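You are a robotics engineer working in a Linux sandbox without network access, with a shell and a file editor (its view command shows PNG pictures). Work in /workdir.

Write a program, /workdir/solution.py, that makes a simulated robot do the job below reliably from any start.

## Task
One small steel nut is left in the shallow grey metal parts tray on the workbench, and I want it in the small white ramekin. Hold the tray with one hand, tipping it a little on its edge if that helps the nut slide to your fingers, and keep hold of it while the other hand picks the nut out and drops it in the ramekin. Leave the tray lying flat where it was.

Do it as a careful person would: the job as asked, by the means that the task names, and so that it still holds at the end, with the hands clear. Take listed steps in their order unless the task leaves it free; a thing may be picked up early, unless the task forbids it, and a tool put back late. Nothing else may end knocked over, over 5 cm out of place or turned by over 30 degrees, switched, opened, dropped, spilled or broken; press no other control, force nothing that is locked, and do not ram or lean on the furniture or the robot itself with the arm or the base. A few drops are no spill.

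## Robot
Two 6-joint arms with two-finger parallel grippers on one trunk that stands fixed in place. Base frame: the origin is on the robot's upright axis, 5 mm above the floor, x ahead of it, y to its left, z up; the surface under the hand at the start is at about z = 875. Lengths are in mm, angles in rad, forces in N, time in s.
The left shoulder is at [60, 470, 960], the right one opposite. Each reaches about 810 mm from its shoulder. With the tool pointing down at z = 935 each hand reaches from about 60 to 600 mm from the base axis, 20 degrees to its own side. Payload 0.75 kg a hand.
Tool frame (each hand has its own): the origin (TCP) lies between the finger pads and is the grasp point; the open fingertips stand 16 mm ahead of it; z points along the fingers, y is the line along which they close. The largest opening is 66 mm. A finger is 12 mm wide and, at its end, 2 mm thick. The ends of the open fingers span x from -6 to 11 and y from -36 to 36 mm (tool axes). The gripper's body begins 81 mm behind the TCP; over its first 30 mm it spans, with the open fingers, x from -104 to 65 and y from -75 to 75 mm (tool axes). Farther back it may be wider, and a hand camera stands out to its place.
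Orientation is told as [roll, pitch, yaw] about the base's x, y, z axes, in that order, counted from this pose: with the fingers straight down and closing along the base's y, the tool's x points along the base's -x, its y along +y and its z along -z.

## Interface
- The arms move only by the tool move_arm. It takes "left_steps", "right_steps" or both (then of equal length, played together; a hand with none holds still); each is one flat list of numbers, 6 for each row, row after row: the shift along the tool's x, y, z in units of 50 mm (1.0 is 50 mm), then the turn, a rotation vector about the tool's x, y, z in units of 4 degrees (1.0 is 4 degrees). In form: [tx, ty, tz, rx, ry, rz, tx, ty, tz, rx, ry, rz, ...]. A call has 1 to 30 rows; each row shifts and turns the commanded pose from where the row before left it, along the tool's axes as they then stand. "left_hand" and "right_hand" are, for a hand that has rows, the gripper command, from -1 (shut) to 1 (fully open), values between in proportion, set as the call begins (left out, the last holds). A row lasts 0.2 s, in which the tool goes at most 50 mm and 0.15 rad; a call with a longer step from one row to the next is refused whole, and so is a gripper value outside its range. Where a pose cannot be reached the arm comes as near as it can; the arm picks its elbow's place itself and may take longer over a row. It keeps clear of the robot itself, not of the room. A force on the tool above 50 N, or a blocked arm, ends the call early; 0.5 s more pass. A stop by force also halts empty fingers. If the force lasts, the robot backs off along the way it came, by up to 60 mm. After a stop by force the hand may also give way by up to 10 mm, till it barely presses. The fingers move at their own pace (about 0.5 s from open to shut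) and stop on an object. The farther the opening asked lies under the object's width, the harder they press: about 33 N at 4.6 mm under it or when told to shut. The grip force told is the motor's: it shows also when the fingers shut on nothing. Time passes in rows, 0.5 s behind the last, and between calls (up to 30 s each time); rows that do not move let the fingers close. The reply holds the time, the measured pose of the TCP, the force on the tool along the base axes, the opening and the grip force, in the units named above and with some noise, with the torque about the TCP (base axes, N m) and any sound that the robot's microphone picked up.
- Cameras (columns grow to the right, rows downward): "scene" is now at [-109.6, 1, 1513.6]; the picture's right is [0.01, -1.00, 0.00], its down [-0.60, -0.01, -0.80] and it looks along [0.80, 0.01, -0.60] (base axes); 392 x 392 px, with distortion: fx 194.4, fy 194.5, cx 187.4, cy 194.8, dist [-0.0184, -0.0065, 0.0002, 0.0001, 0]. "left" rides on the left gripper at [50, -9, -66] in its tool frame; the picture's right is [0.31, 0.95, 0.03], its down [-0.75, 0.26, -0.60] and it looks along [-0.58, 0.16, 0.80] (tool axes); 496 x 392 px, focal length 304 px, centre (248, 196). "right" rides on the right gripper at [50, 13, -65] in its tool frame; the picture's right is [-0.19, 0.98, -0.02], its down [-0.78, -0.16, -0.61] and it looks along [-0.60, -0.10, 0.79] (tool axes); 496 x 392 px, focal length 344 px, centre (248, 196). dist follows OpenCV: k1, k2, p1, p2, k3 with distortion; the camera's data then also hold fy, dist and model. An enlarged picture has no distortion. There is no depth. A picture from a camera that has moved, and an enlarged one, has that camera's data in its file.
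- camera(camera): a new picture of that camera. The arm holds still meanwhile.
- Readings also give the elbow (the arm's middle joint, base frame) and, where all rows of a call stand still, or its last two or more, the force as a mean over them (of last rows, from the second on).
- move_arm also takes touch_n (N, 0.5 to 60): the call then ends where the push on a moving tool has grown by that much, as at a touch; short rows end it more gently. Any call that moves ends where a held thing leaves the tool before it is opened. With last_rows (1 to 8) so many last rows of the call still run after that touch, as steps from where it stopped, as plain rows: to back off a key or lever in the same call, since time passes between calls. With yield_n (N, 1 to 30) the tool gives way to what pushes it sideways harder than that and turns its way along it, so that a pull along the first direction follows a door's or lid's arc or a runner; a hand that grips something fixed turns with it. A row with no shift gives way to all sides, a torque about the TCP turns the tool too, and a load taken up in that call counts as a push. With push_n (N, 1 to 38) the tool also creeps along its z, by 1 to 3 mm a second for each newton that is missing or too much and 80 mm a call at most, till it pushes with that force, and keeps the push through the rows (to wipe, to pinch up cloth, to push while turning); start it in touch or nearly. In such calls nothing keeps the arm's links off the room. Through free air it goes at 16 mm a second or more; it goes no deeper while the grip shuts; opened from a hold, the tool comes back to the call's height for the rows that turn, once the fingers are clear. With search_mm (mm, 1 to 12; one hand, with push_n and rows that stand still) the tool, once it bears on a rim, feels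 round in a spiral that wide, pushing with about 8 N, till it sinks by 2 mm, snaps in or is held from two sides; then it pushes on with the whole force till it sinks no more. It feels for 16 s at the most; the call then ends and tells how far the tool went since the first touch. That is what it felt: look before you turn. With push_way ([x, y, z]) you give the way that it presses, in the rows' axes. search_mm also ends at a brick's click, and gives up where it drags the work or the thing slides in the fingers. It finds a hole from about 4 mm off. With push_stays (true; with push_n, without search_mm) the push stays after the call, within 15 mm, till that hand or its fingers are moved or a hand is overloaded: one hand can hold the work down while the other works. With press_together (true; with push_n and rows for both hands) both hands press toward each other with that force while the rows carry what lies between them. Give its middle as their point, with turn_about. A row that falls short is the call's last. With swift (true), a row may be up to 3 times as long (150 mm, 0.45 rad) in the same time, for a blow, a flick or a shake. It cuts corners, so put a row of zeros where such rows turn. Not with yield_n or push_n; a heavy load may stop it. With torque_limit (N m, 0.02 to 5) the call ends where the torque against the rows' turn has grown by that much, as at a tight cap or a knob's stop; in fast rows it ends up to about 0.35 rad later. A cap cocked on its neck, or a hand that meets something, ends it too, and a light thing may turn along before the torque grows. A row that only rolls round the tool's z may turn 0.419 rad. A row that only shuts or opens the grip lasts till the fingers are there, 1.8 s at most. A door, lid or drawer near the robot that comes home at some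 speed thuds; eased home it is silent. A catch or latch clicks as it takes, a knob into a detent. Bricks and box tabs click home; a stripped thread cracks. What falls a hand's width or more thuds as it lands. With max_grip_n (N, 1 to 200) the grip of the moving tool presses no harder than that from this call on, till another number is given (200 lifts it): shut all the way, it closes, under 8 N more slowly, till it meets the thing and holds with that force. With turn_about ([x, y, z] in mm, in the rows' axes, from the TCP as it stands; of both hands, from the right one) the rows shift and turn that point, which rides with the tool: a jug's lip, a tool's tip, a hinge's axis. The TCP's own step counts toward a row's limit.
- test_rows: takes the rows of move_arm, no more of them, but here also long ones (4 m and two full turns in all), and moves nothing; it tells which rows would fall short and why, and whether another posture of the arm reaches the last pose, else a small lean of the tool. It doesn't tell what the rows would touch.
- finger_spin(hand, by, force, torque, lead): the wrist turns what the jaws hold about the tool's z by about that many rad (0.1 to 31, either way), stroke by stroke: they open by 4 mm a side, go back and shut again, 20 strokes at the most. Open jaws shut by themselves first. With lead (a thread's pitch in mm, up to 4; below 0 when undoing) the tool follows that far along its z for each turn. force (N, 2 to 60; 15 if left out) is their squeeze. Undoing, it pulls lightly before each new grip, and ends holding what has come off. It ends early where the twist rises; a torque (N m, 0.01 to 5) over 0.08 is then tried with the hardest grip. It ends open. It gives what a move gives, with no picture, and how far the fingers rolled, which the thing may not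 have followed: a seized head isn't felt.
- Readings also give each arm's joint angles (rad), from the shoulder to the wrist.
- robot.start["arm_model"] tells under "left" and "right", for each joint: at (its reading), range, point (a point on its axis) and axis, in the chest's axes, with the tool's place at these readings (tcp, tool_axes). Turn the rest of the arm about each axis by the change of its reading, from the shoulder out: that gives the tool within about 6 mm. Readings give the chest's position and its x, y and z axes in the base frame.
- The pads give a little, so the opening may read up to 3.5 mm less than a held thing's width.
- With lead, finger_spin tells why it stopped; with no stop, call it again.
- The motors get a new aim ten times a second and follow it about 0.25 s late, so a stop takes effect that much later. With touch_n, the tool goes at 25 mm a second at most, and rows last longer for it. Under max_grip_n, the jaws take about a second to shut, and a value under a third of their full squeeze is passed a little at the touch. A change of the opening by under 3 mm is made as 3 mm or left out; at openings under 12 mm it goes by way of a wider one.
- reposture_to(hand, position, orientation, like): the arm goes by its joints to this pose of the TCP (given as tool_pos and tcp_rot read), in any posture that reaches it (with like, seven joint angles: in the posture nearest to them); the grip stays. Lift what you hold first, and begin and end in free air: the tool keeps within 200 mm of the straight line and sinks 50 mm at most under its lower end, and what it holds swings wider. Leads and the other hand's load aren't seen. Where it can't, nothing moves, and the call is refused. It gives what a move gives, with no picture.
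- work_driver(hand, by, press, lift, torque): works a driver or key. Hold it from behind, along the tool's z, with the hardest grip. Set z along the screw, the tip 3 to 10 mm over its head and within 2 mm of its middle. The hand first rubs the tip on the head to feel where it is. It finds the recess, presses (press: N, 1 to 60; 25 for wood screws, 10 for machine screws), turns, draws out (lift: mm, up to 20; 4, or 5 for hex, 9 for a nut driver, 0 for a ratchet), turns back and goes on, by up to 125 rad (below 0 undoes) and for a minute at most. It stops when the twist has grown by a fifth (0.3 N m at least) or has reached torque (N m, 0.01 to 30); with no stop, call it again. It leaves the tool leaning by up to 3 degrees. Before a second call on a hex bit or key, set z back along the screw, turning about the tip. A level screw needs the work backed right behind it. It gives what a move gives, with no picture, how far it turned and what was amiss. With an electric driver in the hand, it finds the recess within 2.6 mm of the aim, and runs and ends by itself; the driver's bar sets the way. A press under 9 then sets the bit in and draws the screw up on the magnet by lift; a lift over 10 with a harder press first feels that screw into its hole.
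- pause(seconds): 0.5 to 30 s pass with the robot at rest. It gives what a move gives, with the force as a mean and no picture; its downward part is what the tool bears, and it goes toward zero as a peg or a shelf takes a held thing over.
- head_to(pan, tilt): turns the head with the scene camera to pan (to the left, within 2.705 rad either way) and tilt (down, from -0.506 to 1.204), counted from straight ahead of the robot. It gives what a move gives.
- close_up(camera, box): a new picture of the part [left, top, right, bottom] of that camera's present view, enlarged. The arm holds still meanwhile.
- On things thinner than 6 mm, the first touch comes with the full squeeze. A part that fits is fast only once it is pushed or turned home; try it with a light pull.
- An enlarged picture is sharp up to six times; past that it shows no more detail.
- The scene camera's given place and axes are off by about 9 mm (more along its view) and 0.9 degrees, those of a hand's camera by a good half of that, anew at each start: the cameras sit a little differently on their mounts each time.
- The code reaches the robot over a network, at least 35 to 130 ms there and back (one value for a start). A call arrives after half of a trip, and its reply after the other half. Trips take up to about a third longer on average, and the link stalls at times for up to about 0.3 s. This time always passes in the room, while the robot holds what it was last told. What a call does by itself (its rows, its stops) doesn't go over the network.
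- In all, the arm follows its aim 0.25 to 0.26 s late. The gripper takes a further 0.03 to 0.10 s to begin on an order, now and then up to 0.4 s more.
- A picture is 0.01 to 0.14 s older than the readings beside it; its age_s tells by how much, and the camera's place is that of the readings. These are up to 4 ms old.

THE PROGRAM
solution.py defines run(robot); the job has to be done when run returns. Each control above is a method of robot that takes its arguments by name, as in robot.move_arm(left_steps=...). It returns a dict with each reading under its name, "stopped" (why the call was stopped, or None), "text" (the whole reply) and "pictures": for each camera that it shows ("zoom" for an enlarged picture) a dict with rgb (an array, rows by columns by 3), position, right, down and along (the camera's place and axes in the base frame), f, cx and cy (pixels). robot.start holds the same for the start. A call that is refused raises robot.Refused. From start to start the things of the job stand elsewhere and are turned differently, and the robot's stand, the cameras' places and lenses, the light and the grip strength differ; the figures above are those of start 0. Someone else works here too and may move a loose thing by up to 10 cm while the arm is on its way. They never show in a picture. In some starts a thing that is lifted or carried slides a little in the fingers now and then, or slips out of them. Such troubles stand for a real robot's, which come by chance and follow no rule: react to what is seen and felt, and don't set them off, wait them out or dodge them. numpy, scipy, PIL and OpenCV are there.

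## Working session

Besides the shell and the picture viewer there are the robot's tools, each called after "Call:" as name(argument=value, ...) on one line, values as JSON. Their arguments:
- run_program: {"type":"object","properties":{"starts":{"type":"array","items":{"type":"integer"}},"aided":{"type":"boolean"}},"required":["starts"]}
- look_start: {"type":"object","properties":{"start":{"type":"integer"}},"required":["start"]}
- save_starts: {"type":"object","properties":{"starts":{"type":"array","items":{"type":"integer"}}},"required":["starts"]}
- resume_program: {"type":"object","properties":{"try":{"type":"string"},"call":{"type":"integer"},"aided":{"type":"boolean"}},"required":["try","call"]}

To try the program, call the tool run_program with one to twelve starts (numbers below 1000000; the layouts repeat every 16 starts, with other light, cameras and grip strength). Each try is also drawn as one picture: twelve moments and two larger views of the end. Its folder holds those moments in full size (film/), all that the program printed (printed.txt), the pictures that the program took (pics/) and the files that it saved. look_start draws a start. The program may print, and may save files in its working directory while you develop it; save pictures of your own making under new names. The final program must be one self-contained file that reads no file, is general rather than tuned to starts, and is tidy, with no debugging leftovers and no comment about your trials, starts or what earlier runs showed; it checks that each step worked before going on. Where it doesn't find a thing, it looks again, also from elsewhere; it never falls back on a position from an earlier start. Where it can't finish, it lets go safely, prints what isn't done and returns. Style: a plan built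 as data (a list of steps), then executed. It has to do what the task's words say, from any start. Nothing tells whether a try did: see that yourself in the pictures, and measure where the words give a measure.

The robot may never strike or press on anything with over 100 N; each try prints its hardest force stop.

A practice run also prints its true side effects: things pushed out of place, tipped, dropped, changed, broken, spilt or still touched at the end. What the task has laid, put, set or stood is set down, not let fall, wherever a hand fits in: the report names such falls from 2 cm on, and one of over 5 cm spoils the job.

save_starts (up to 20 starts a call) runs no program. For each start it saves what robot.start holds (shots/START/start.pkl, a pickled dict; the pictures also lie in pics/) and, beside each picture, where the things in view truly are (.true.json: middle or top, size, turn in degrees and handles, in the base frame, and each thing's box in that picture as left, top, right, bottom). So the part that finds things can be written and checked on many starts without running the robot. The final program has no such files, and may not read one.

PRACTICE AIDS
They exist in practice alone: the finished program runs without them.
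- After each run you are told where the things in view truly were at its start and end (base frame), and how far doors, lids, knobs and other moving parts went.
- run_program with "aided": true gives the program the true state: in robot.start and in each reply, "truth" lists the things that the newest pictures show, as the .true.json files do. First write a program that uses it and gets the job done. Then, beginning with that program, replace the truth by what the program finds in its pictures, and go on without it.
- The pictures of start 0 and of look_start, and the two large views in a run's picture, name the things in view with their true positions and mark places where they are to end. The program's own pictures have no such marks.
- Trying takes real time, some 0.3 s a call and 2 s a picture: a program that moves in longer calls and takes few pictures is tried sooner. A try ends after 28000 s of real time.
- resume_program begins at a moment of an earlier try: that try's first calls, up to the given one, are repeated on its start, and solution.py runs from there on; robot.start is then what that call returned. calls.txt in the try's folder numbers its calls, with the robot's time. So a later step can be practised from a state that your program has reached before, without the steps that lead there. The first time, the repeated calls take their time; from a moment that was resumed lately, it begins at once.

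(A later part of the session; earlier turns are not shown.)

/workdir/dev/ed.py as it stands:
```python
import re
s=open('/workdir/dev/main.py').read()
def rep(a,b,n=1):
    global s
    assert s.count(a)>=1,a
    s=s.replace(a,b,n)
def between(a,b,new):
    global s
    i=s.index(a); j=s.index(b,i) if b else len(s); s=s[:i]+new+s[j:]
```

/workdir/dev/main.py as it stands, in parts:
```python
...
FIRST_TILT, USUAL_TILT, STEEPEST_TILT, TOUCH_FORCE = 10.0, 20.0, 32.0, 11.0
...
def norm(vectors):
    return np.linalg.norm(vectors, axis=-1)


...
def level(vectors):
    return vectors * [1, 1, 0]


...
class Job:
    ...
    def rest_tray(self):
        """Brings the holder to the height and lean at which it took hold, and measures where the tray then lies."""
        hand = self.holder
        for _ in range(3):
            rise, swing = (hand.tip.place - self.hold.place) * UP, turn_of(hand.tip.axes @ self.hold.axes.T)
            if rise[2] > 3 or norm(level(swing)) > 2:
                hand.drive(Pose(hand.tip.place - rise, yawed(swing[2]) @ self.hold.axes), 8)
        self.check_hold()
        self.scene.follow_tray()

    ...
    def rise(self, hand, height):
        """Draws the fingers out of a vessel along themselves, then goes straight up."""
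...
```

```bash
cd /workdir; for s in 400 415; do echo == $s; sed -n '/PROBE/,$p' runs/022_start$s/log.txt | grep -E "STEP (let the|pick|drop|put|take hold)|STANCE|SETBACK|PROBE|TRUE (ramekin|steel)|nut hole|option" | sed -E 's/hole ([0-9.]+) back ([0-9.]+) side ([0-9.]+) corn ([0-9.]+)/\1 \2 \4/' | cut -c1-130 | awk '/#[0-9]+ nut /{if($3>0.2||$4>0.2||$5>0.2) printf "%s;", substr($0,5); next}{print}' | tr -s ' ' | head -14; done; for s in 400 407 408; do grep -B4 "TRUE ramekin" runs/022_start$s/log.txt | cut -c1-120; done
```

```text
== 400
PROBE lets go at [-69.3 51.7 69.9] [480.2 29. 922.9]
 TRUE steel nut [469. 37. 878.] -79.0 180 rel [-77. 61. -12.]
SETBACK could not drop the nut in the ramekin: probe
#71 nut 0.14 0.25 0.18 [-83.6 51.3 0. ] 8;#74 nut 0.24 0.26 0.16 [-85. 50.1 0. ] 6;#80 nut 0.14 0.24 0.17 [-83.8 49.9 0. ] 7; option right None 869 829
STEP put the tray where it was
#115 nut 0.13 0.24 0.15 [-109.2 82.8 0. ] 10;#124 nut 0.15 0.29 0.15 [-112.9 93.1 0. ] 7; option right None 739 715
#141 nut 0.11 0.26 0.18 [-108.9 83.3 0. ] 10;#150 nut 0.15 0.29 0.15 [-112.8 93. 0. ] 7; option right None 731 707
== 415
PROBE lets go at [-76. 61.3 71.7] [448.7 34.4 956.6]
 TRUE steel nut [537. 21. 883.] -101.0 0 rel [ 1. 36. -8.]
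SETBACK could not drop the nut in the ramekin: probe
#77 nut 0.55 0.44 0.37 [ 4.8 35.8 4. ] 93; option right None 6 0
 STANCE 0 None right [ 4.6 -102.3 9. ] 7/19 slide [ 0. -0.1 0. ] pick -29/30 drop -56/17 tray [531.9 -14.6 884.9] ram [398
#82 nut 0.53 0.41 0.34 [ 4.9 35.4 4. ] 93;STEP pick the nut up
#87 nut 0.54 0.43 0.35 [ 1.7 38. 4. ] 89;#90 nut 0.60 0.51 0.33 [ 1. 39. 4.] 88;#92 nut 0.61 0.55 0.29 [ 0.6 39.5 4. ] 88;#97 nut 0.65 0.60 0.24 [ 3.6 37.3 4. ] 91; TRUE steel nut [536. 19. 883.] -91.0 0 rel [ 0. 34. -8.]
 TRUE steel nut [530. 24. 883.] -90.0 0 rel [-6. 39. -8.]
 TRUE steel nut [505. 34. 922.] -91.0 0 rel [-31. 49. 31.]
 TRUE steel nut [505. 37. 940.] -90.0 2 rel [-31. 52. 49.]
STEP drop the nut in the ramekin
 TRUE steel nut [404. 39. 954.] -117.0 11 rel [-132. 54. 63.]
 TRUE steel nut [401. 36. 948.] -118.0 11 rel [-135. 51. 57.]
 TRUE steel nut [406. 25. 904.] -118.0 11 rel [-130. 40. 13.]
```

```bash
cd /workdir; for d in runs/02[0-2]_*; do [ -f $d/log.txt ] && { echo -n "$(basename $d | sed s/_start/:/) "; awk '/^STEP/{on=($0~/put the tray|bring the tray|let the nut/); if(on) printf " |%s", substr($2,1,1)} on&&/ to \[/{match($0,/err \[[^]]*\]/); n=split(substr($0,RSTART+5,RLENGTH-6),a," "); match($0,/F \[[^]]*\]/); m=split(substr($0,RSTART+3,RLENGTH-4),b," "); printf " %d/%d",a[n],b[m]} on&&/fit tray/{printf "."}' $d/log.txt; echo; }; done | cut -c1-260
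```

```text
020:400  |b. 0/6. 0/8. |b. 0/9. |l...... |b. 0/-3. |p. 0/-2. 0/4.
020:403  |b. 0/7. 0/7. |b. |l 1/-1........... |b. |p. 1/-3.
020:404  |b. 0/4. 0/6. |p. |b. |l........... |b. -3/1. |p. 0/-2. 0/-1.
020:406  |b. |b. 0/7. |l...... |b. 1/-4. |p. 2/-6.
020:412  |b. 0/13. 0/12. |b. -1/3. |p. 12/-7 5/-6 4/-3 4/1.
021:400  |b. 0/12. 0/10. |b. |p. 0/-1. 0/0. |b. |l....... |p. 0/5.
021:401  |b. |b. 0/6. |l |b. |l........ |b. |b. |p. 0/-1. 0/-2.
021:403  |b. 0/4. 0/7. |b. |l........... |b. |l.......... |b. |p. 1/-3. 0/-4.
021:406  |b. |b. 0/13. |p. 0/0. 0/0.
021:410  |b. 0/7. 0/8. |b. |p. 0/0. 0/-1.
021:412  |b. 0/13. 0/12. |b. |l........... |b. 0/8. |l........ |b. |l........ |b. 5/-5 1/-4. |l............ |p. 0/-4. |b. |l..... |b. 0/3. |p. 0/1. 0/-1.
021:415  |b. 0/0. |p. 0/0.
022:400  |b. 0/10. 0/9. |p. 0/10. 0/10.
022:407  |b. 0/9. 0/10. |p. 0/1. 0/0.
022:408  |b. |b. 0/9. |p. 0/1. 0/0.
022:415  |b. 0/0. |b. |p. 0/3. 0/10.
```

```bash
cd /workdir/dev; cat > e18.py <<'E'
exec(open('ed.py').read())
rep("            if rise[2] > 3 or norm(level(swing)) > 2:","            if (rise[2] > 3 or norm(level(swing)) > 2) and hand.upward_force < 2 * TOUCH_FORCE:")
open('/workdir/dev/main.py','w').write(s)
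E
python e18.py; cat > lint.py <<'E'
import ast,re,collections
src=open('/workdir/dev/main.py').read(); t=ast.parse(src)
cnt=collections.Counter(re.findall(r'[A-Za-z_]\w*',src))
for n in ast.walk(t):
    if isinstance(n,(ast.FunctionDef,ast.ClassDef)) and cnt[n.name]<2: print('unused def',n.name)
    if isinstance(n,ast.Name) and isinstance(n.ctx,ast.Store) and cnt[n.id]<2: print('unused',n.id,n.lineno)
    if isinstance(n,ast.FunctionDef):
        st={x.id for x in ast.walk(n) if isinstance(x,ast.Name) and isinstance(x.ctx,ast.Store)}|{a.arg for a in n.args.args}
        ld={x.id for x in ast.walk(n) if isinstance(x,ast.Name) and isinstance(x.ctx,ast.Load)}
        if st-ld-{'_','self'}: print(n.name,st-ld-{'_','self'})
print([i for i,l in enumerate(src.splitlines(),1) if len(l)>120], len(src.splitlines()))
E
python lint.py; cd ..; cat dev/main.py dev/wrap.py > solution.py
```

```text
[] 1271
```

Call:
run_program(starts=[610,612,613,617,619,622,637,638])

```text
start 610: the program ran to its end; ended at 85 s after 60 calls; force stops 0; side effects: none; picture: runs/023_start610/film.png
truly, at the start (base frame, mm): bolt tray middle [534.0, 28.0, 893.0], turned -92.0 degrees; steel nut middle [535.0, 58.0, 885.0], turned -92.0 degrees; ramekin middle [358.0, 154.0, 899.0], turned -42.0 degrees; tin of beeswax middle [342.0, -100.0, 888.0], turned -85.0 degrees; empty ginger beer can middle [307.0, 369.0, 935.0], turned -40.0 degrees; boot brush middle [352.0, -249.0, 898.0], turned -41.0 degrees; rubber boot middle [406.0, -406.0, 1064.0], turned -127.0 degrees; empty lemonade can middle [386.0, 537.0, 935.0], turned -116.0 degrees; can crusher ram middle [554.0, 529.0, 1055.0], slid to -0.0 (shut 0.0, open 122.0); can crusher lever middle [599.0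, 493.0, 1240.0], turned to -0.0 degrees (shut 0.0, open 115.0)
truly, at the end (base frame, mm): bolt tray middle [535.0, 26.0, 893.0], turned -92.0 degrees; steel nut middle [363.0, 146.0, 886.0], turned -76.0 degrees; ramekin middle [358.0, 154.0, 899.0], turned -42.0 degrees
truly, parts that move: can crusher ram slides from 0 (shut) to 122 (open) mm: -0 at the start, -0 to -0 on the way, -0 at the end; can crusher lever turns from 0 (shut) to 115 (open) degrees: -0 at the start, -0 to -0 on the way, -0 at the end
Done: the nut is in the ramekin and the tray lies where it was.

start 612: the program ran to its end; ended at 95 s after 70 calls; force stops 0; side effects: none; picture: runs/023_start612/film.png
truly, at the start (base frame, mm): bolt tray middle [613.0, -165.0, 890.0], turned -96.0 degrees; steel nut middle [616.0, -135.0, 882.0], turned -96.0 degrees; ramekin middle [517.0, 49.0, 896.0], turned 38.0 degrees; tin of beeswax middle [445.0, -300.0, 885.0], turned -41.0 degrees; empty ginger beer can middle [521.0, 197.0, 932.0], turned -92.0 degrees; boot brush middle [425.0, -405.0, 895.0], turned -100.0 degrees; empty lemonade can middle [491.0, 323.0, 932.0], turned -63.0 degrees; rubber boot middle [411.0, -609.0, 1061.0], turned -115.0 degrees; empty tonic can middle [495.0, 446.0, 932.0], turned -62.0 degrees
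truly, at the end (base frame, mm): bolt tray middle [612.0, -163.0, 890.0], turned -95.0 degrees; steel nut middle [518.0, 48.0, 883.0], turned -84.0 degrees; ramekin middle [517.0, 49.0, 896.0], turned 38.0 degrees
truly, parts that move: can crusher ram slides from 0 (shut) to 122 (open) mm: -0 at the start, -0 to -0 on the way, -0 at the end; can crusher lever turns from 0 (shut) to 115 (open) degrees: -0 at the start, -0 to -0 on the way, -0 at the end
Done: the nut is in the ramekin and the tray lies where it was.

start 613: the program ran to its end; ended at 125 s after 94 calls; force stops 0; side effects: none; picture: runs/023_start613/film.png
truly, at the start (base frame, mm): bolt tray middle [489.0, 9.0, 891.0], turned -90.0 degrees; steel nut middle [489.0, 39.0, 883.0], turned -90.0 degrees; ramekin middle [418.0, 208.0, 897.0], turned -168.0 degrees; tin of beeswax middle [330.0, -112.0, 886.0], turned -52.0 degrees; empty ginger beer can middle [340.0, 343.0, 934.0], turned -124.0 degrees; boot brush middle [342.0, -242.0, 896.0], turned -59.0 degrees; empty lemonade can middle [261.0, 451.0, 934.0], turned -132.0 degrees; can crusher ram middle [496.0, 510.0, 1054.0], slid to -0.0 (shut 0.0, open 122.0); can crusher lever middle [542.0, 475.0, 1239.0], turned to -0.0 degrees (shut 0.0, open 115.0); rubber boot middle [366.0, -479.0, 1062.0], turned -63.0 degrees; empty tonic can middle [356.0, 558.0, 934.0], turned -65.0 degrees
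truly, at the end (base frame, mm): bolt tray middle [488.0, 10.0, 891.0], turned -90.0 degrees; steel nut middle [425.0, 201.0, 884.0], turned -72.0 degrees; ramekin middle [418.0, 208.0, 897.0], turned -168.0 degrees; can crusher lever middle [542.0, 475.0, 1239.0], turned to -0.0 degrees (shut 0.0, open 115.0); rubber boot middle [366.0, -479.0, 1062.0], turned -63.0 degrees
truly, parts that move: can crusher ram slides from 0 (shut) to 122 (open) mm: -0 at the start, -0 to -0 on the way, -0 at the end; can crusher lever turns from 0 (shut) to 115 (open) degrees: -0 at the start, -0 to -0 on the way, -0 at the end
Done: the nut is in the ramekin and the tray lies where it was.

start 617: the program ran to its end; ended at 109 s after 81 calls; force stops 0; side effects: none; picture: runs/023_start617/film.png
truly, at the start (base frame, mm): bolt tray middle [563.0, -100.0, 896.0], turned -96.0 degrees; ramekin middle [406.0, 87.0, 902.0], turned 145.0 degrees; rubber boot middle [422.0, -593.0, 1067.0], turned -151.0 degrees; medium jar of damson jam middle [578.0, -875.0, 1188.0], turned -80.0 degrees; empty ginger beer can middle [462.0, 300.0, 939.0], turned -155.0 degrees; empty lemonade can middle [396.0, 375.0, 939.0], turned -110.0 degrees; medium jar of damson jam middle [568.0, -960.0, 1188.0], turned -80.0 degrees; tin of baked beans middle [578.0, -873.0, 878.0], turned -81.0 degrees; tin of beeswax middle [387.0, -213.0, 891.0], turned -101.0 degrees; tin of baked beans middle [570.0, -966.0, 878.0], turned -103.0 degrees; sixteen millimetre spanner middle [665.0, -631.0, 884.0], turned -108.0 degrees; boot brush middle [361.0, -343.0, 901.0], turned -93.0 degrees; medium jar of pickled beetroot middle [672.0, -974.0, 1188.0], turned -98.0 degrees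; can crusher ram middle [618.0, 398.0, 1059.0], slid to -0.0 (shut 0.0, open 122.0)
truly, at the end (base frame, mm): bolt tray middle [563.0, -100.0, 896.0], turned -95.0 degrees; steel nut middle [406.0, 82.0, 890.0], turned -129.0 degrees; ramekin middle [406.0, 87.0, 902.0], turned 145.0 degrees
truly, parts that move: can crusher ram slides from 0 (shut) to 122 (open) mm: -0 at the start, -0 to -0 on the way, -0 at the end; can crusher lever turns from 0 (shut) to 115 (open) degrees: -0 at the start, -0 to -0 on the way, -0 at the end
Done: the nut is in the ramekin and the tray lies where it was.

start 619: the program ran to its end; ended at 111 s after 81 calls; force stops 0; side effects: none; picture: runs/023_start619/film.png
truly, at the start (base frame, mm): bolt tray middle [581.0, -69.0, 894.0], turned -88.0 degrees; steel nut middle [580.0, -39.0, 887.0], turned -88.0 degrees; ramekin middle [352.0, 53.0, 900.0], turned -22.0 degrees; empty ginger beer can middle [450.0, 276.0, 937.0], turned -126.0 degrees; tin of beeswax middle [434.0, -193.0, 889.0], turned -63.0 degrees; empty lemonade can middle [368.0, 417.0, 937.0], turned -38.0 degrees; boot brush middle [451.0, -322.0, 899.0], turned -67.0 degrees; empty tonic can middle [330.0, 508.0, 937.0], turned -126.0 degrees; can crusher ram middle [568.0, 432.0, 1057.0], slid to -0.0 (shut 0.0, open 122.0)
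truly, at the end (base frame, mm): bolt tray middle [580.0, -67.0, 894.0], turned -87.0 degrees; steel nut middle [354.0, 50.0, 888.0], turned -96.0 degrees; ramekin middle [352.0, 53.0, 900.0], turned -22.0 degrees; can crusher lever middle [615.0, 399.0, 1242.0], turned to -0.0 degrees (shut 0.0, open 115.0)
truly, parts that move: can crusher ram slides from 0 (shut) to 122 (open) mm: -0 at the start, -0 to -0 on the way, -0 at the end; can crusher lever turns from 0 (shut) to 115 (open) degrees: -0 at the start, -0 to -0 on the way, -0 at the end
Setback: could not find the things as planned: the nut has moved.
Done: the nut is in the ramekin and the tray lies where it was.

start 622: the program ran to its end; ended at 89 s after 63 calls; force stops 0; side effects: none; picture: runs/023_start622/film.png
truly, at the start (base frame, mm): bolt tray middle [517.0, 4.0, 898.0], turned -92.0 degrees; steel nut middle [518.0, 34.0, 891.0], turned -92.0 degrees; ramekin middle [343.0, 110.0, 904.0], turned 104.0 degrees; empty ginger beer can middle [359.0, 327.0, 941.0], turned -49.0 degrees; tin of beeswax middle [375.0, -94.0, 893.0], turned -147.0 degrees; boot brush middle [355.0, -214.0, 903.0], turned -118.0 degrees; empty lemonade can middle [353.0, 460.0, 941.0], turned -123.0 degrees; rubber boot middle [456.0, -477.0, 1069.0], turned -57.0 degrees; can crusher ram middle [537.0, 505.0, 1061.0], slid to -0.0 (shut 0.0, open 122.0); can crusher lever middle [581.0, 469.0, 1246.0], turned to -0.0 degrees (shut 0.0, open 115.0)
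truly, at the end (base frame, mm): bolt tray middle [520.0, 4.0, 898.0], turned -92.0 degrees; steel nut middle [351.0, 102.0, 892.0], turned -87.0 degrees; ramekin middle [343.0, 110.0, 904.0], turned 104.0 degrees; can crusher lever middle [581.0, 469.0, 1246.0], turned to -0.0 degrees (shut 0.0, open 115.0); empty ginger beer can middle [359.0, 327.0, 941.0], turned -49.0 degrees
truly, parts that move: can crusher ram slides from 0 (shut) to 122 (open) mm: -0 at the start, -0 to -0 on the way, -0 at the end; can crusher lever turns from 0 (shut) to 115 (open) degrees: -0 at the start, -0 to -0 on the way, -0 at the end
Done: the nut is in the ramekin and the tray lies where it was.

start 637: the program ran to its end; ended at 106 s after 78 calls; force stops 0; side effects: none; picture: runs/023_start637/film.png
truly, at the start (base frame, mm): bolt tray middle [568.0, 32.0, 886.0], turned -85.0 degrees; steel nut middle [566.0, 62.0, 879.0], turned -85.0 degrees; ramekin middle [330.0, 147.0, 892.0], turned 97.0 degrees; empty ginger beer can middle [406.0, 305.0, 929.0], turned -135.0 degrees; tin of beeswax middle [412.0, -111.0, 881.0], turned -108.0 degrees; empty lemonade can middle [346.0, 416.0, 929.0], turned -106.0 degrees; boot brush middle [450.0, -234.0, 891.0], turned -45.0 degrees; can crusher ram middle [526.0, 532.0, 1049.0], slid to -0.0 (shut 0.0, open 122.0); can crusher lever middle [575.0, 502.0, 1234.0], turned to -0.0 degrees (shut 0.0, open 115.0)
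truly, at the end (base frame, mm): bolt tray middle [571.0, 32.0, 886.0], turned -85.0 degrees; steel nut middle [334.0, 135.0, 880.0], turned -102.0 degrees; ramekin middle [330.0, 147.0, 892.0], turned 97.0 degrees
truly, parts that move: can crusher ram slides from 0 (shut) to 122 (open) mm: -0 at the start, -0 to -0 on the way, -0 at the end; can crusher lever turns from 0 (shut) to 115 (open) degrees: -0 at the start, -0 to -0 on the way, -0 at the end
Done: the nut is in the ramekin and the tray lies where it was.

start 638: the program ran to its end; ended at 87 s after 64 calls; force stops 0; side effects: none; picture: runs/023_start638/film.png
truly, at the start (base frame, mm): bolt tray middle [517.0, 4.0, 898.0], turned -92.0 degrees; steel nut middle [518.0, 34.0, 891.0], turned -92.0 degrees; ramekin middle [343.0, 109.0, 904.0], turned 104.0 degrees; tin of beeswax middle [375.0, -94.0, 893.0], turned -147.0 degrees; boot brush middle [355.0, -215.0, 903.0], turned -118.0 degrees; empty ginger beer can middle [359.0, 327.0, 941.0], turned -49.0 degrees; rubber boot middle [455.0, -477.0, 1069.0], turned -57.0 degrees; empty lemonade can middle [353.0, 460.0, 941.0], turned -123.0 degrees
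truly, at the end (base frame, mm): bolt tray middle [518.0, 4.0, 898.0], turned -93.0 degrees; steel nut middle [341.0, 108.0, 892.0], turned -90.0 degrees; ramekin middle [343.0, 110.0, 904.0], turned 104.0 degrees; can crusher lever middle [581.0, 469.0, 1246.0], turned to -0.0 degrees (shut 0.0, open 115.0); empty ginger beer can middle [359.0, 327.0, 941.0], turned -49.0 degrees
truly, parts that move: can crusher lever turns from 0 (shut) to 115 (open) degrees: -0 at the start, -0 to -0 on the way, -0 at the end; can crusher ram slides from 0 (shut) to 122 (open) mm: -0 at the start, -0 to -0 on the way, -0 at the end
Done: the nut is in the ramekin and the tray lies where it was.
```

```bash
cd /workdir; sed -n '/STEP pick/,/STEP drop/p' runs/023_start613/log.txt | sed -E 's/hole ([0-9.]+) back [0-9.]+ side [0-9.]+ corn [0-9.]+/\1/' | tr -s ' ' | cut -c1-100; for s in 610 612 617 619 622 637 638; do echo -n "$s sightings "; sed -n '/STEP pick/,/STEP drop/p' runs/023_start$s/log.txt | grep -c "nut hole"; done
```

```text
STEP pick the nut up
 #23 left to [ 408.1 84.3 1033.5] err [-2.8 -4.2 8.2] F [-13. 12. -9.] w 65.9 d 540
 #24 fit <lambda> 0.29 [ 10.1 -3.7 -12. ] [0. 0. 0.]
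 #24 fit tray_model 0.56 [-1.4 -3.4 -3.9] [ 0.5 -1.3 -2.5]
 shift [-10.3 -5.4 -6.4] twist [ 0.5 0.2 -2.8]
 #25 left to [466.2 63.2 951.2] err [2.5 0. 1.9] F [-1. 1. 4.] w 32.0 d 537
 #26 nut 0.50 [-3. 29.4 4. ] 142
 #27 left to [470.5 50.6 919.2] err [3. 0.8 1. ] F [ 2. -1. 6.] w 32.0 d 536
 #28 nut 0.58 [-3.5 29.3 4. ] 142
 #29 left to [475.1 41.9 896.3] err [-2.7 1.6 -3.1] F [-7. 7. 2.] w 32.0 d 535
 #30 nut 0.63 [-4.4 30.1 4. ] 141
 #31 left to [478.4 35.7 872.9] err [1. 0.1 3.4] F [-10. 9. 4.] w 32.0 d 539
 #32 left to [478.4 35.7 870.4] err [ 3.4 -1.3 6.2] F [-5. 7. 9.] w 32.0 d 539
 #33 left to [478.4 35.7 870.6] err [ 3.9 -2. 5.6] F [ 2. 1. 11.] w 31.7 d 539
 #34 left to [478.4 35.7 870.2] err [ 3.7 -1.8 6. ] F [11. -7. 16.] w 31.7 d 538
 #35 nut 0.66 [ 2.7 23.8 4. ] 149
 #36 left to [482. 33.9 899.9] err [ -8.8 3.4 -21.7] F [-15. 15. -2.] w 32.0 d 541
 #37 left to [471. 51.8 923.3] err [ -1.7 -3.6 -19.1] F [ 16. -15. -0.] w 32.0 d 533
 #38 left to [468.9 56.9 951.2] err [-2.3 2.3 -4.4] F [-1. -0. -8.] w 32.0 d 537
 #39 nut 0.54 [-1.8 27.3 4. ] 144
 #40 left to [471.6 48.5 919.2] err [ 2.5 1.9 25. ] F [-6. 6. 1.] w 32.0 d 538
 #41 left to [471.6 48.5 919.2] err [ 1.1 -0.5 0.7] F [-9. 9. -2.] w 32.0 d 536
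 #42 nut 0.60 [-2.7 27.7 4. ] 143
 #43 left to [475.9 40.3 896.3] err [-1.2 2.6 -3.3] F [-11. 10. 1.] w 32.0 d 536
 #44 nut 0.63 [-2.4 27.5 4. ] 144
 #45 left to [480.4 33.1 872.9] err [-0.6 0.4 5. ] F [-14. 16. 4.] w 32.0 d 541
 #46 left to [480.4 33.1 872. ] err [ 2.3 -1.8 5.9] F [-14. 14. 9.] w 31.7 d 542
 #47 left to [480.4 33.1 871.9] err [ 3.4 -2.8 6.1] F [-4. 6. 11.] w 31.7 d 542
 #48 left to [480.4 33.1 872. ] err [ 3.2 -2.7 5.9] F [-3. 4. 11.] w 31.7 d 542
 #49 left to [480.4 33.1 871.9] err [ 2.9 -2.6 5.9] F [14. -9. 18.] w 31.7 d 542
 #50 nut 0.65 [ 3.8 22.3 4. ] 151
 #51 left to [483.3 30.5 899.9] err [ -7.8 4.7 -22. ] F [-11. 12. 1.] w 32.4 d 543
 #52 left to [472.4 48.4 923.4] err [ -2.6 -1.7 -24.4] F [ 15. -16. -2.] w 32.0 d 538
 #53 left to [472.4 48.4 923.4] err [-2.4 0.1 -0.7] F [ 15. -14. -0.] w 32.0 d 534
 #54 left to [470. 55.4 951.2] err [ 1.1 2.5 -3.6] F [-1. -0. -8.] w 32.0 d 539
 #55 nut 0.50 [-3.8 28.1 4. ] 143
 #56 left to [469.7 49.3 919.2] err [ 2.5 0.1 22.6] F [ 7. -4. 5.] w 32.0 d 535
 #57 left to [469.7 49.3 919.2] err [-1.1 -1.1 5.2] F [ 2. -0. 5.] w 32.0 d 534
 #58 nut 0.58 [-3.9 28. 4. ] 143
 #59 left to [474.7 40.6 896.3] err [-2.2 3.6 -5.1] F [-13. 14. -0.] w 32.0 d 535
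 #60 nut 0.64 [-3.4 27.3 4. ] 143
 #61 left to [479.4 33. 872.9] err [2.3 0.2 5.4] F [-13. 16. 5.] w 31.7 d 542
 #62 left to [479.4 33. 872.3] err [ 4.9 -2.1 6.1] F [ 9. -6. 11.] w 31.7 d 542
 #63 nut 0.68 [ 2.4 23.6 4. ] 149
 #66 left to [480.7 27.1 899.9] err [ -2.8 2.7 -17.8] F [-12. 11. -3.] w 15.5 d 545
 #67 left to [466.4 51. 937.7] err [ 1.2 -2.5 -11.4] F [ 15. -16. -0.] w 15.5 d 535
 #68 left to [466.4 51. 937.7] err [-2. 1.2 -0.3] F [ 16. -15. 2.] w 15.5 d 532
STEP drop the nut in the ramekin
610 sightings 4
612 sightings 4
617 sightings 8
619 sightings 4
622 sightings 4
637 sightings 8
638 sightings 4
```

View /workdir/runs/023_start613/film.png

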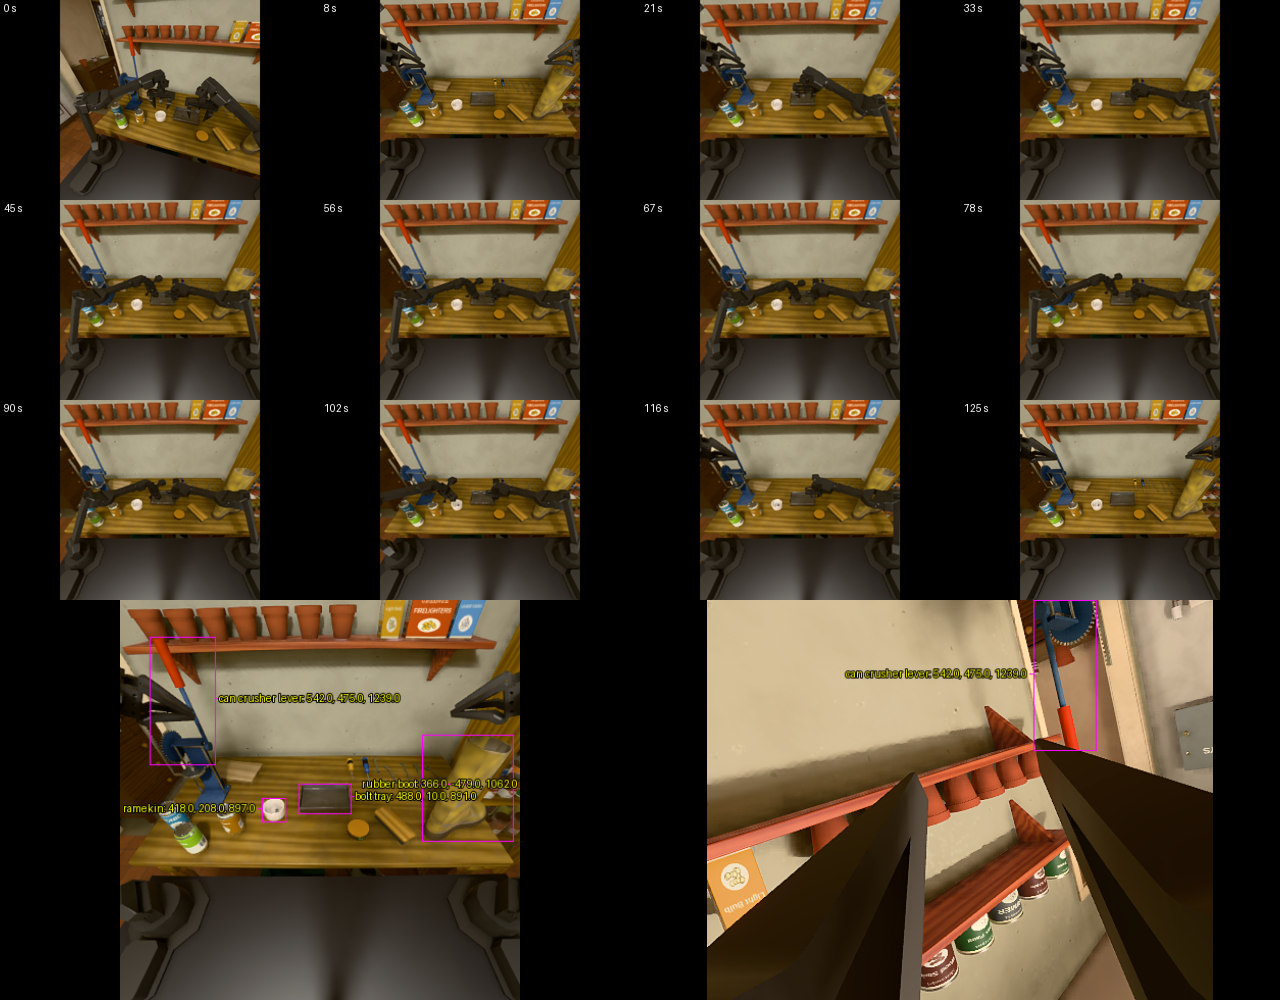

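```bash
cd /workdir; cat > dev/miss.py <<'E'
import re,glob,sys,numpy as np
num=lambda s:np.array([float(x) for x in s.split()])
A=[]
for f in sorted(sum((glob.glob(f'/workdir/runs/{p}_*/log.txt') for p in sys.argv[1:]),[])):
    on=False; out=[]
    for l in open(f):
        if 'STANCE' in l: h=np.radians(float(re.search(r'pick (-?\d+)',l)[1])); lean=int(re.search(r'pick -?\d+/(-?\d+)',l)[1])
        if l.startswith('STEP'): on='pick the nut' in l; k=0
        if not on: continue
        if ' to [' in l: err=num(re.search(r'err \[(.*?)\]',l)[1]); F=num(re.search(r'F \[(.*?)\]',l)[1])
        if 'nut hole' in l and '[' in l:
            p=num(re.search(r'\[(.*?)\]',l)[1]); k+=1
            if k%4==0:
                m=(last+err-p)[:2]; a=m@[np.cos(h),np.sin(h)]; b=m@[-np.sin(h),np.cos(h)]; out.append(f"{a:.1f},{b:.1f} z{err[2]:.0f} L{lean}")
                if k==4: A.append((a,b,err[2],lean))
            last=p
    if out: print(f.split('/')[3].replace('_start',':'),' ; '.join(out),end=' | ')
A=np.array(A); print('\n',len(A),A.mean(0).round(1),A.std(0).round(1),np.corrcoef(A.T)[0].round(2))
E
python dev/miss.py 019 02[0-3]
```

```text
019:400 -3.1,-1.9 z6 L31 | 019:401 6.2,1.8 z6 L24 ; 3.2,0.5 z6 L24 | 019:403 -2.4,-1.2 z3 L31 | 019:404 -2.8,1.4 z6 L20 | 019:412 -5.8,-0.2 z6 L31 ; 1.9,2.9 z6 L31 | 020:400 -5.8,-3.6 z6 L31 ; 2.4,-2.4 z6 L31 | 020:403 0.0,3.3 z5 L31 | 020:404 0.4,-3.8 z6 L29 | 020:406 4.7,0.2 z6 L31 ; 1.4,1.3 z6 L31 | 020:412 -0.1,-1.3 z6 L31 | 021:400 -3.5,-1.1 z6 L31 ; 1.8,0.1 z6 L31 | 021:401 4.3,0.6 z6 L23 ; 1.2,0.7 z6 L23 ; 1.7,0.9 z6 L19 | 021:403 2.2,0.9 z6 L31 ; 2.1,1.1 z6 L31 | 021:406 1.8,1.4 z6 L24 ; 1.7,2.2 z6 L18 | 021:410 0.3,-0.0 z5 L31 ; 1.9,-0.6 z6 L20 | 021:412 -1.2,-2.2 z6 L31 ; -0.8,0.4 z3 L-5 | 021:415 5.4,0.3 z6 L31 ; 2.4,0.0 z6 L31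 | 022:400 -4.7,-3.7 z6 L31 ; 2.6,-0.6 z6 L31 | 022:407 0.0,-0.4 z6 L31 | 022:408 3.1,1.3 z6 L30 ; -4.5,3.4 z6 L20 ; -3.4,2.9 z6 L20 | 022:415 4.0,-1.3 z6 L30 ; 3.5,-0.4 z6 L30 ; 2.5,0.3 z6 L30 ; -0.5,0.2 z6 L30 | 023:610 2.0,1.5 z6 L23 | 023:612 3.4,1.2 z6 L31 | 023:613 -5.6,-0.6 z6 L24 ; -3.9,-1.5 z6 L24 ; -1.8,0.1 z6 L24 | 023:617 5.4,2.0 z6 L31 ; 2.9,1.4 z6 L31 | 023:619 1.2,1.2 z6 L31 | 023:622 -2.1,-1.3 z6 L25 | 023:637 -4.4,0.8 z6 L26 ; -0.6,1.1 z6 L26 | 023:638 0.8,0.7 z6 L26 | 
 36 [ 0.1  0.1  5.7 26.8] [3.3 1.7 0.6 6.9] [1.   0.39 0.15 0.03]
```

```bash
cd /workdir; for d in runs/023_* runs/022_* runs/021_start41* runs/011_start30[1-6]; do [ -f $d/log.txt ] && { echo -n "$(basename $d | sed s/_start/:/) "; grep "fit <lambda>" $d/log.txt | head -4 | sed -E 's/ +#[0-9]+ fit <lambda> //; s/\] \[.*/]/' | tr -s ' ' | tr '\n' ' '; echo; }; done
```

```text
023:610 0.63 [ 3. 4.6 -0.7] 0.54 [-4.5 -0.7 9.2] 0.50 [3.1 4.4 0.3] 0.50 [-2.5 5.1 7.3] 
023:612 0.72 [ 3.6 -1.6 -7.6] 0.69 [-5.8 0. 1.8] 0.57 [ 6.2 -1.9 -6.6] 0.42 [-7.2 6.2 6.4] 
023:613 0.58 [2.1 5.3 5.1] 0.53 [-7.4 -5.7 7.7] 0.50 [1. 6. 4.9] 0.29 [ 10.1 -3.7 -12. ] 
023:617 0.51 [-0.8 -1.3 2.1] 0.63 [1. 2.3 0.6] 0.48 [-0.8 -0.8 1.7] 0.40 [-2.1 2. 8.1] 
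023:619 0.61 [ 8.8 2.2 -4.6] 0.55 [-0.1 1. 0.9] 0.53 [ 9.4 2.9 -1. ] 0.40 [-3.8 1.6 7.7] 
023:622 0.66 [-3.6 1.8 -0.1] 0.61 [-5.1 -0.8 -7.6] 0.49 [-3.4 1.9 -2.4] 0.46 [-1.9 2.1 -9.2] 
023:637 0.70 [ 3.4 -0.2 1.2] 0.57 [-2.2 2.9 0.6] 0.58 [ 3.5 -0.1 1.6] 0.44 [-2.1 4.4 4.1] 
023:638 0.71 [-3.9 9.2 0.6] 0.58 [-4. -1.5 7.7] 0.58 [-3.5 9.1 -0.4] 0.32 [-1. 2.3 2. ] 
022:400 0.71 [ 1.8 -1. 2.3] 0.64 [-9. -1.2 4.6] 0.57 [ 1.2 -0.7 2.3] 0.44 [-7.3 6.1 1.6] 
022:407 0.53 [ 4.5 1.9 -3.1] 0.55 [3. 3.8 3.1] 0.54 [ 5.5 2.3 -1.7] 0.47 [4.7 0.8 3.2] 
022:408 0.68 [-1.2 -2.7 1.9] 0.65 [1.1 0.3 6.5] 0.57 [-1.6 -2.6 1.2] 0.41 [-3.9 1. 9.6] 
022:415 0.65 [10.9 0.5 1.5] 0.53 [ 4.4 0.5 -0.7] 0.60 [10.5 1.9 3.9] 0.45 [-1.6 -1.5 5. ] 
021:410 0.67 [ 0.6 2. -5.3] 0.60 [-6. -0.8 5. ] 0.55 [ 1.7 2.3 -5. ] 0.40 [-11.2 5.1 7.1] 
021:412 0.53 [-2.4 7.7 2. ] 0.68 [-1.8 -0.1 -1.8] 0.52 [-2.7 8.1 1.8] 0.42 [-4.5 1.6 1.7] 
021:415 0.65 [10.9 0.5 1.5] 0.53 [ 4.4 0.5 -0.7] 0.56 [10.2 1.9 4. ] 0.42 [ 4.2 -2.5 0.1] 
011:301 0.54 [-4.1 2.7 2.2] 0.47 [ 2.4 -0.8 2.4] 0.41 [-4.8 2.2 1.4] 0.32 [ 0.6 -1.6 3.3] 
011:302 0.76 [-1.3 4.6 1.2] 0.61 [ 0.7 -2.4 -1.6] 0.64 [-1. 4.6 -0.3] 0.38 [-1.2 -2.3 -1.7] 
011:303 0.55 [ 6. -0.2 -9.5] 0.55 [ 1.9 2.6 -7.8] 0.46 [ 8. 1.1 -8.1] 0.47 [ 0.8 -1. -1.4] 
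011:304 0.65 [ 2.2 -5.1 -2.6] 0.64 [ 2.2 -4.6 1.1] 0.53 [ 2.6 -5.3 -2.2] 0.39 [-7.2 -2.8 6.2] 
011:305 0.66 [-1.8 5.3 1. ] 0.67 [-5. -2.4 -3.5] 0.49 [-5.2 -1.8 0.8] 0.41 [-2.7 1.2 -6.4] 
011:306 0.60 [ 1.5 0.7 -1.7] 0.56 [ 6.5 -4.4 -4.8] 0.50 [ 2.3 1.4 -1.9] 0.35 [-0.6 -9. -2.2] 
```

```bash
cd /workdir; cp dev/main.py dev/main_v18.py; cp dev/main.py solution.py; python -c "import solution"; grep -nE "open\(|pickle|truth|_P\(|probe|start [0-9]" solution.py; grep -n "print(" solution.py; md5sum solution.py
```

```text
1247:            print(f"Setback: {setback}.")
1259:            print(f"Setback: {setback}.")
1269:        print("Done: the nut is in the ramekin and the tray lies where it was.")
1271:        print("Not done:", "the tray may not lie where it was." if job.nut_is_in else "the nut is not in the ramekin.")
b0945b65f603a4e7af93816e7f0804ff  solution.py
```

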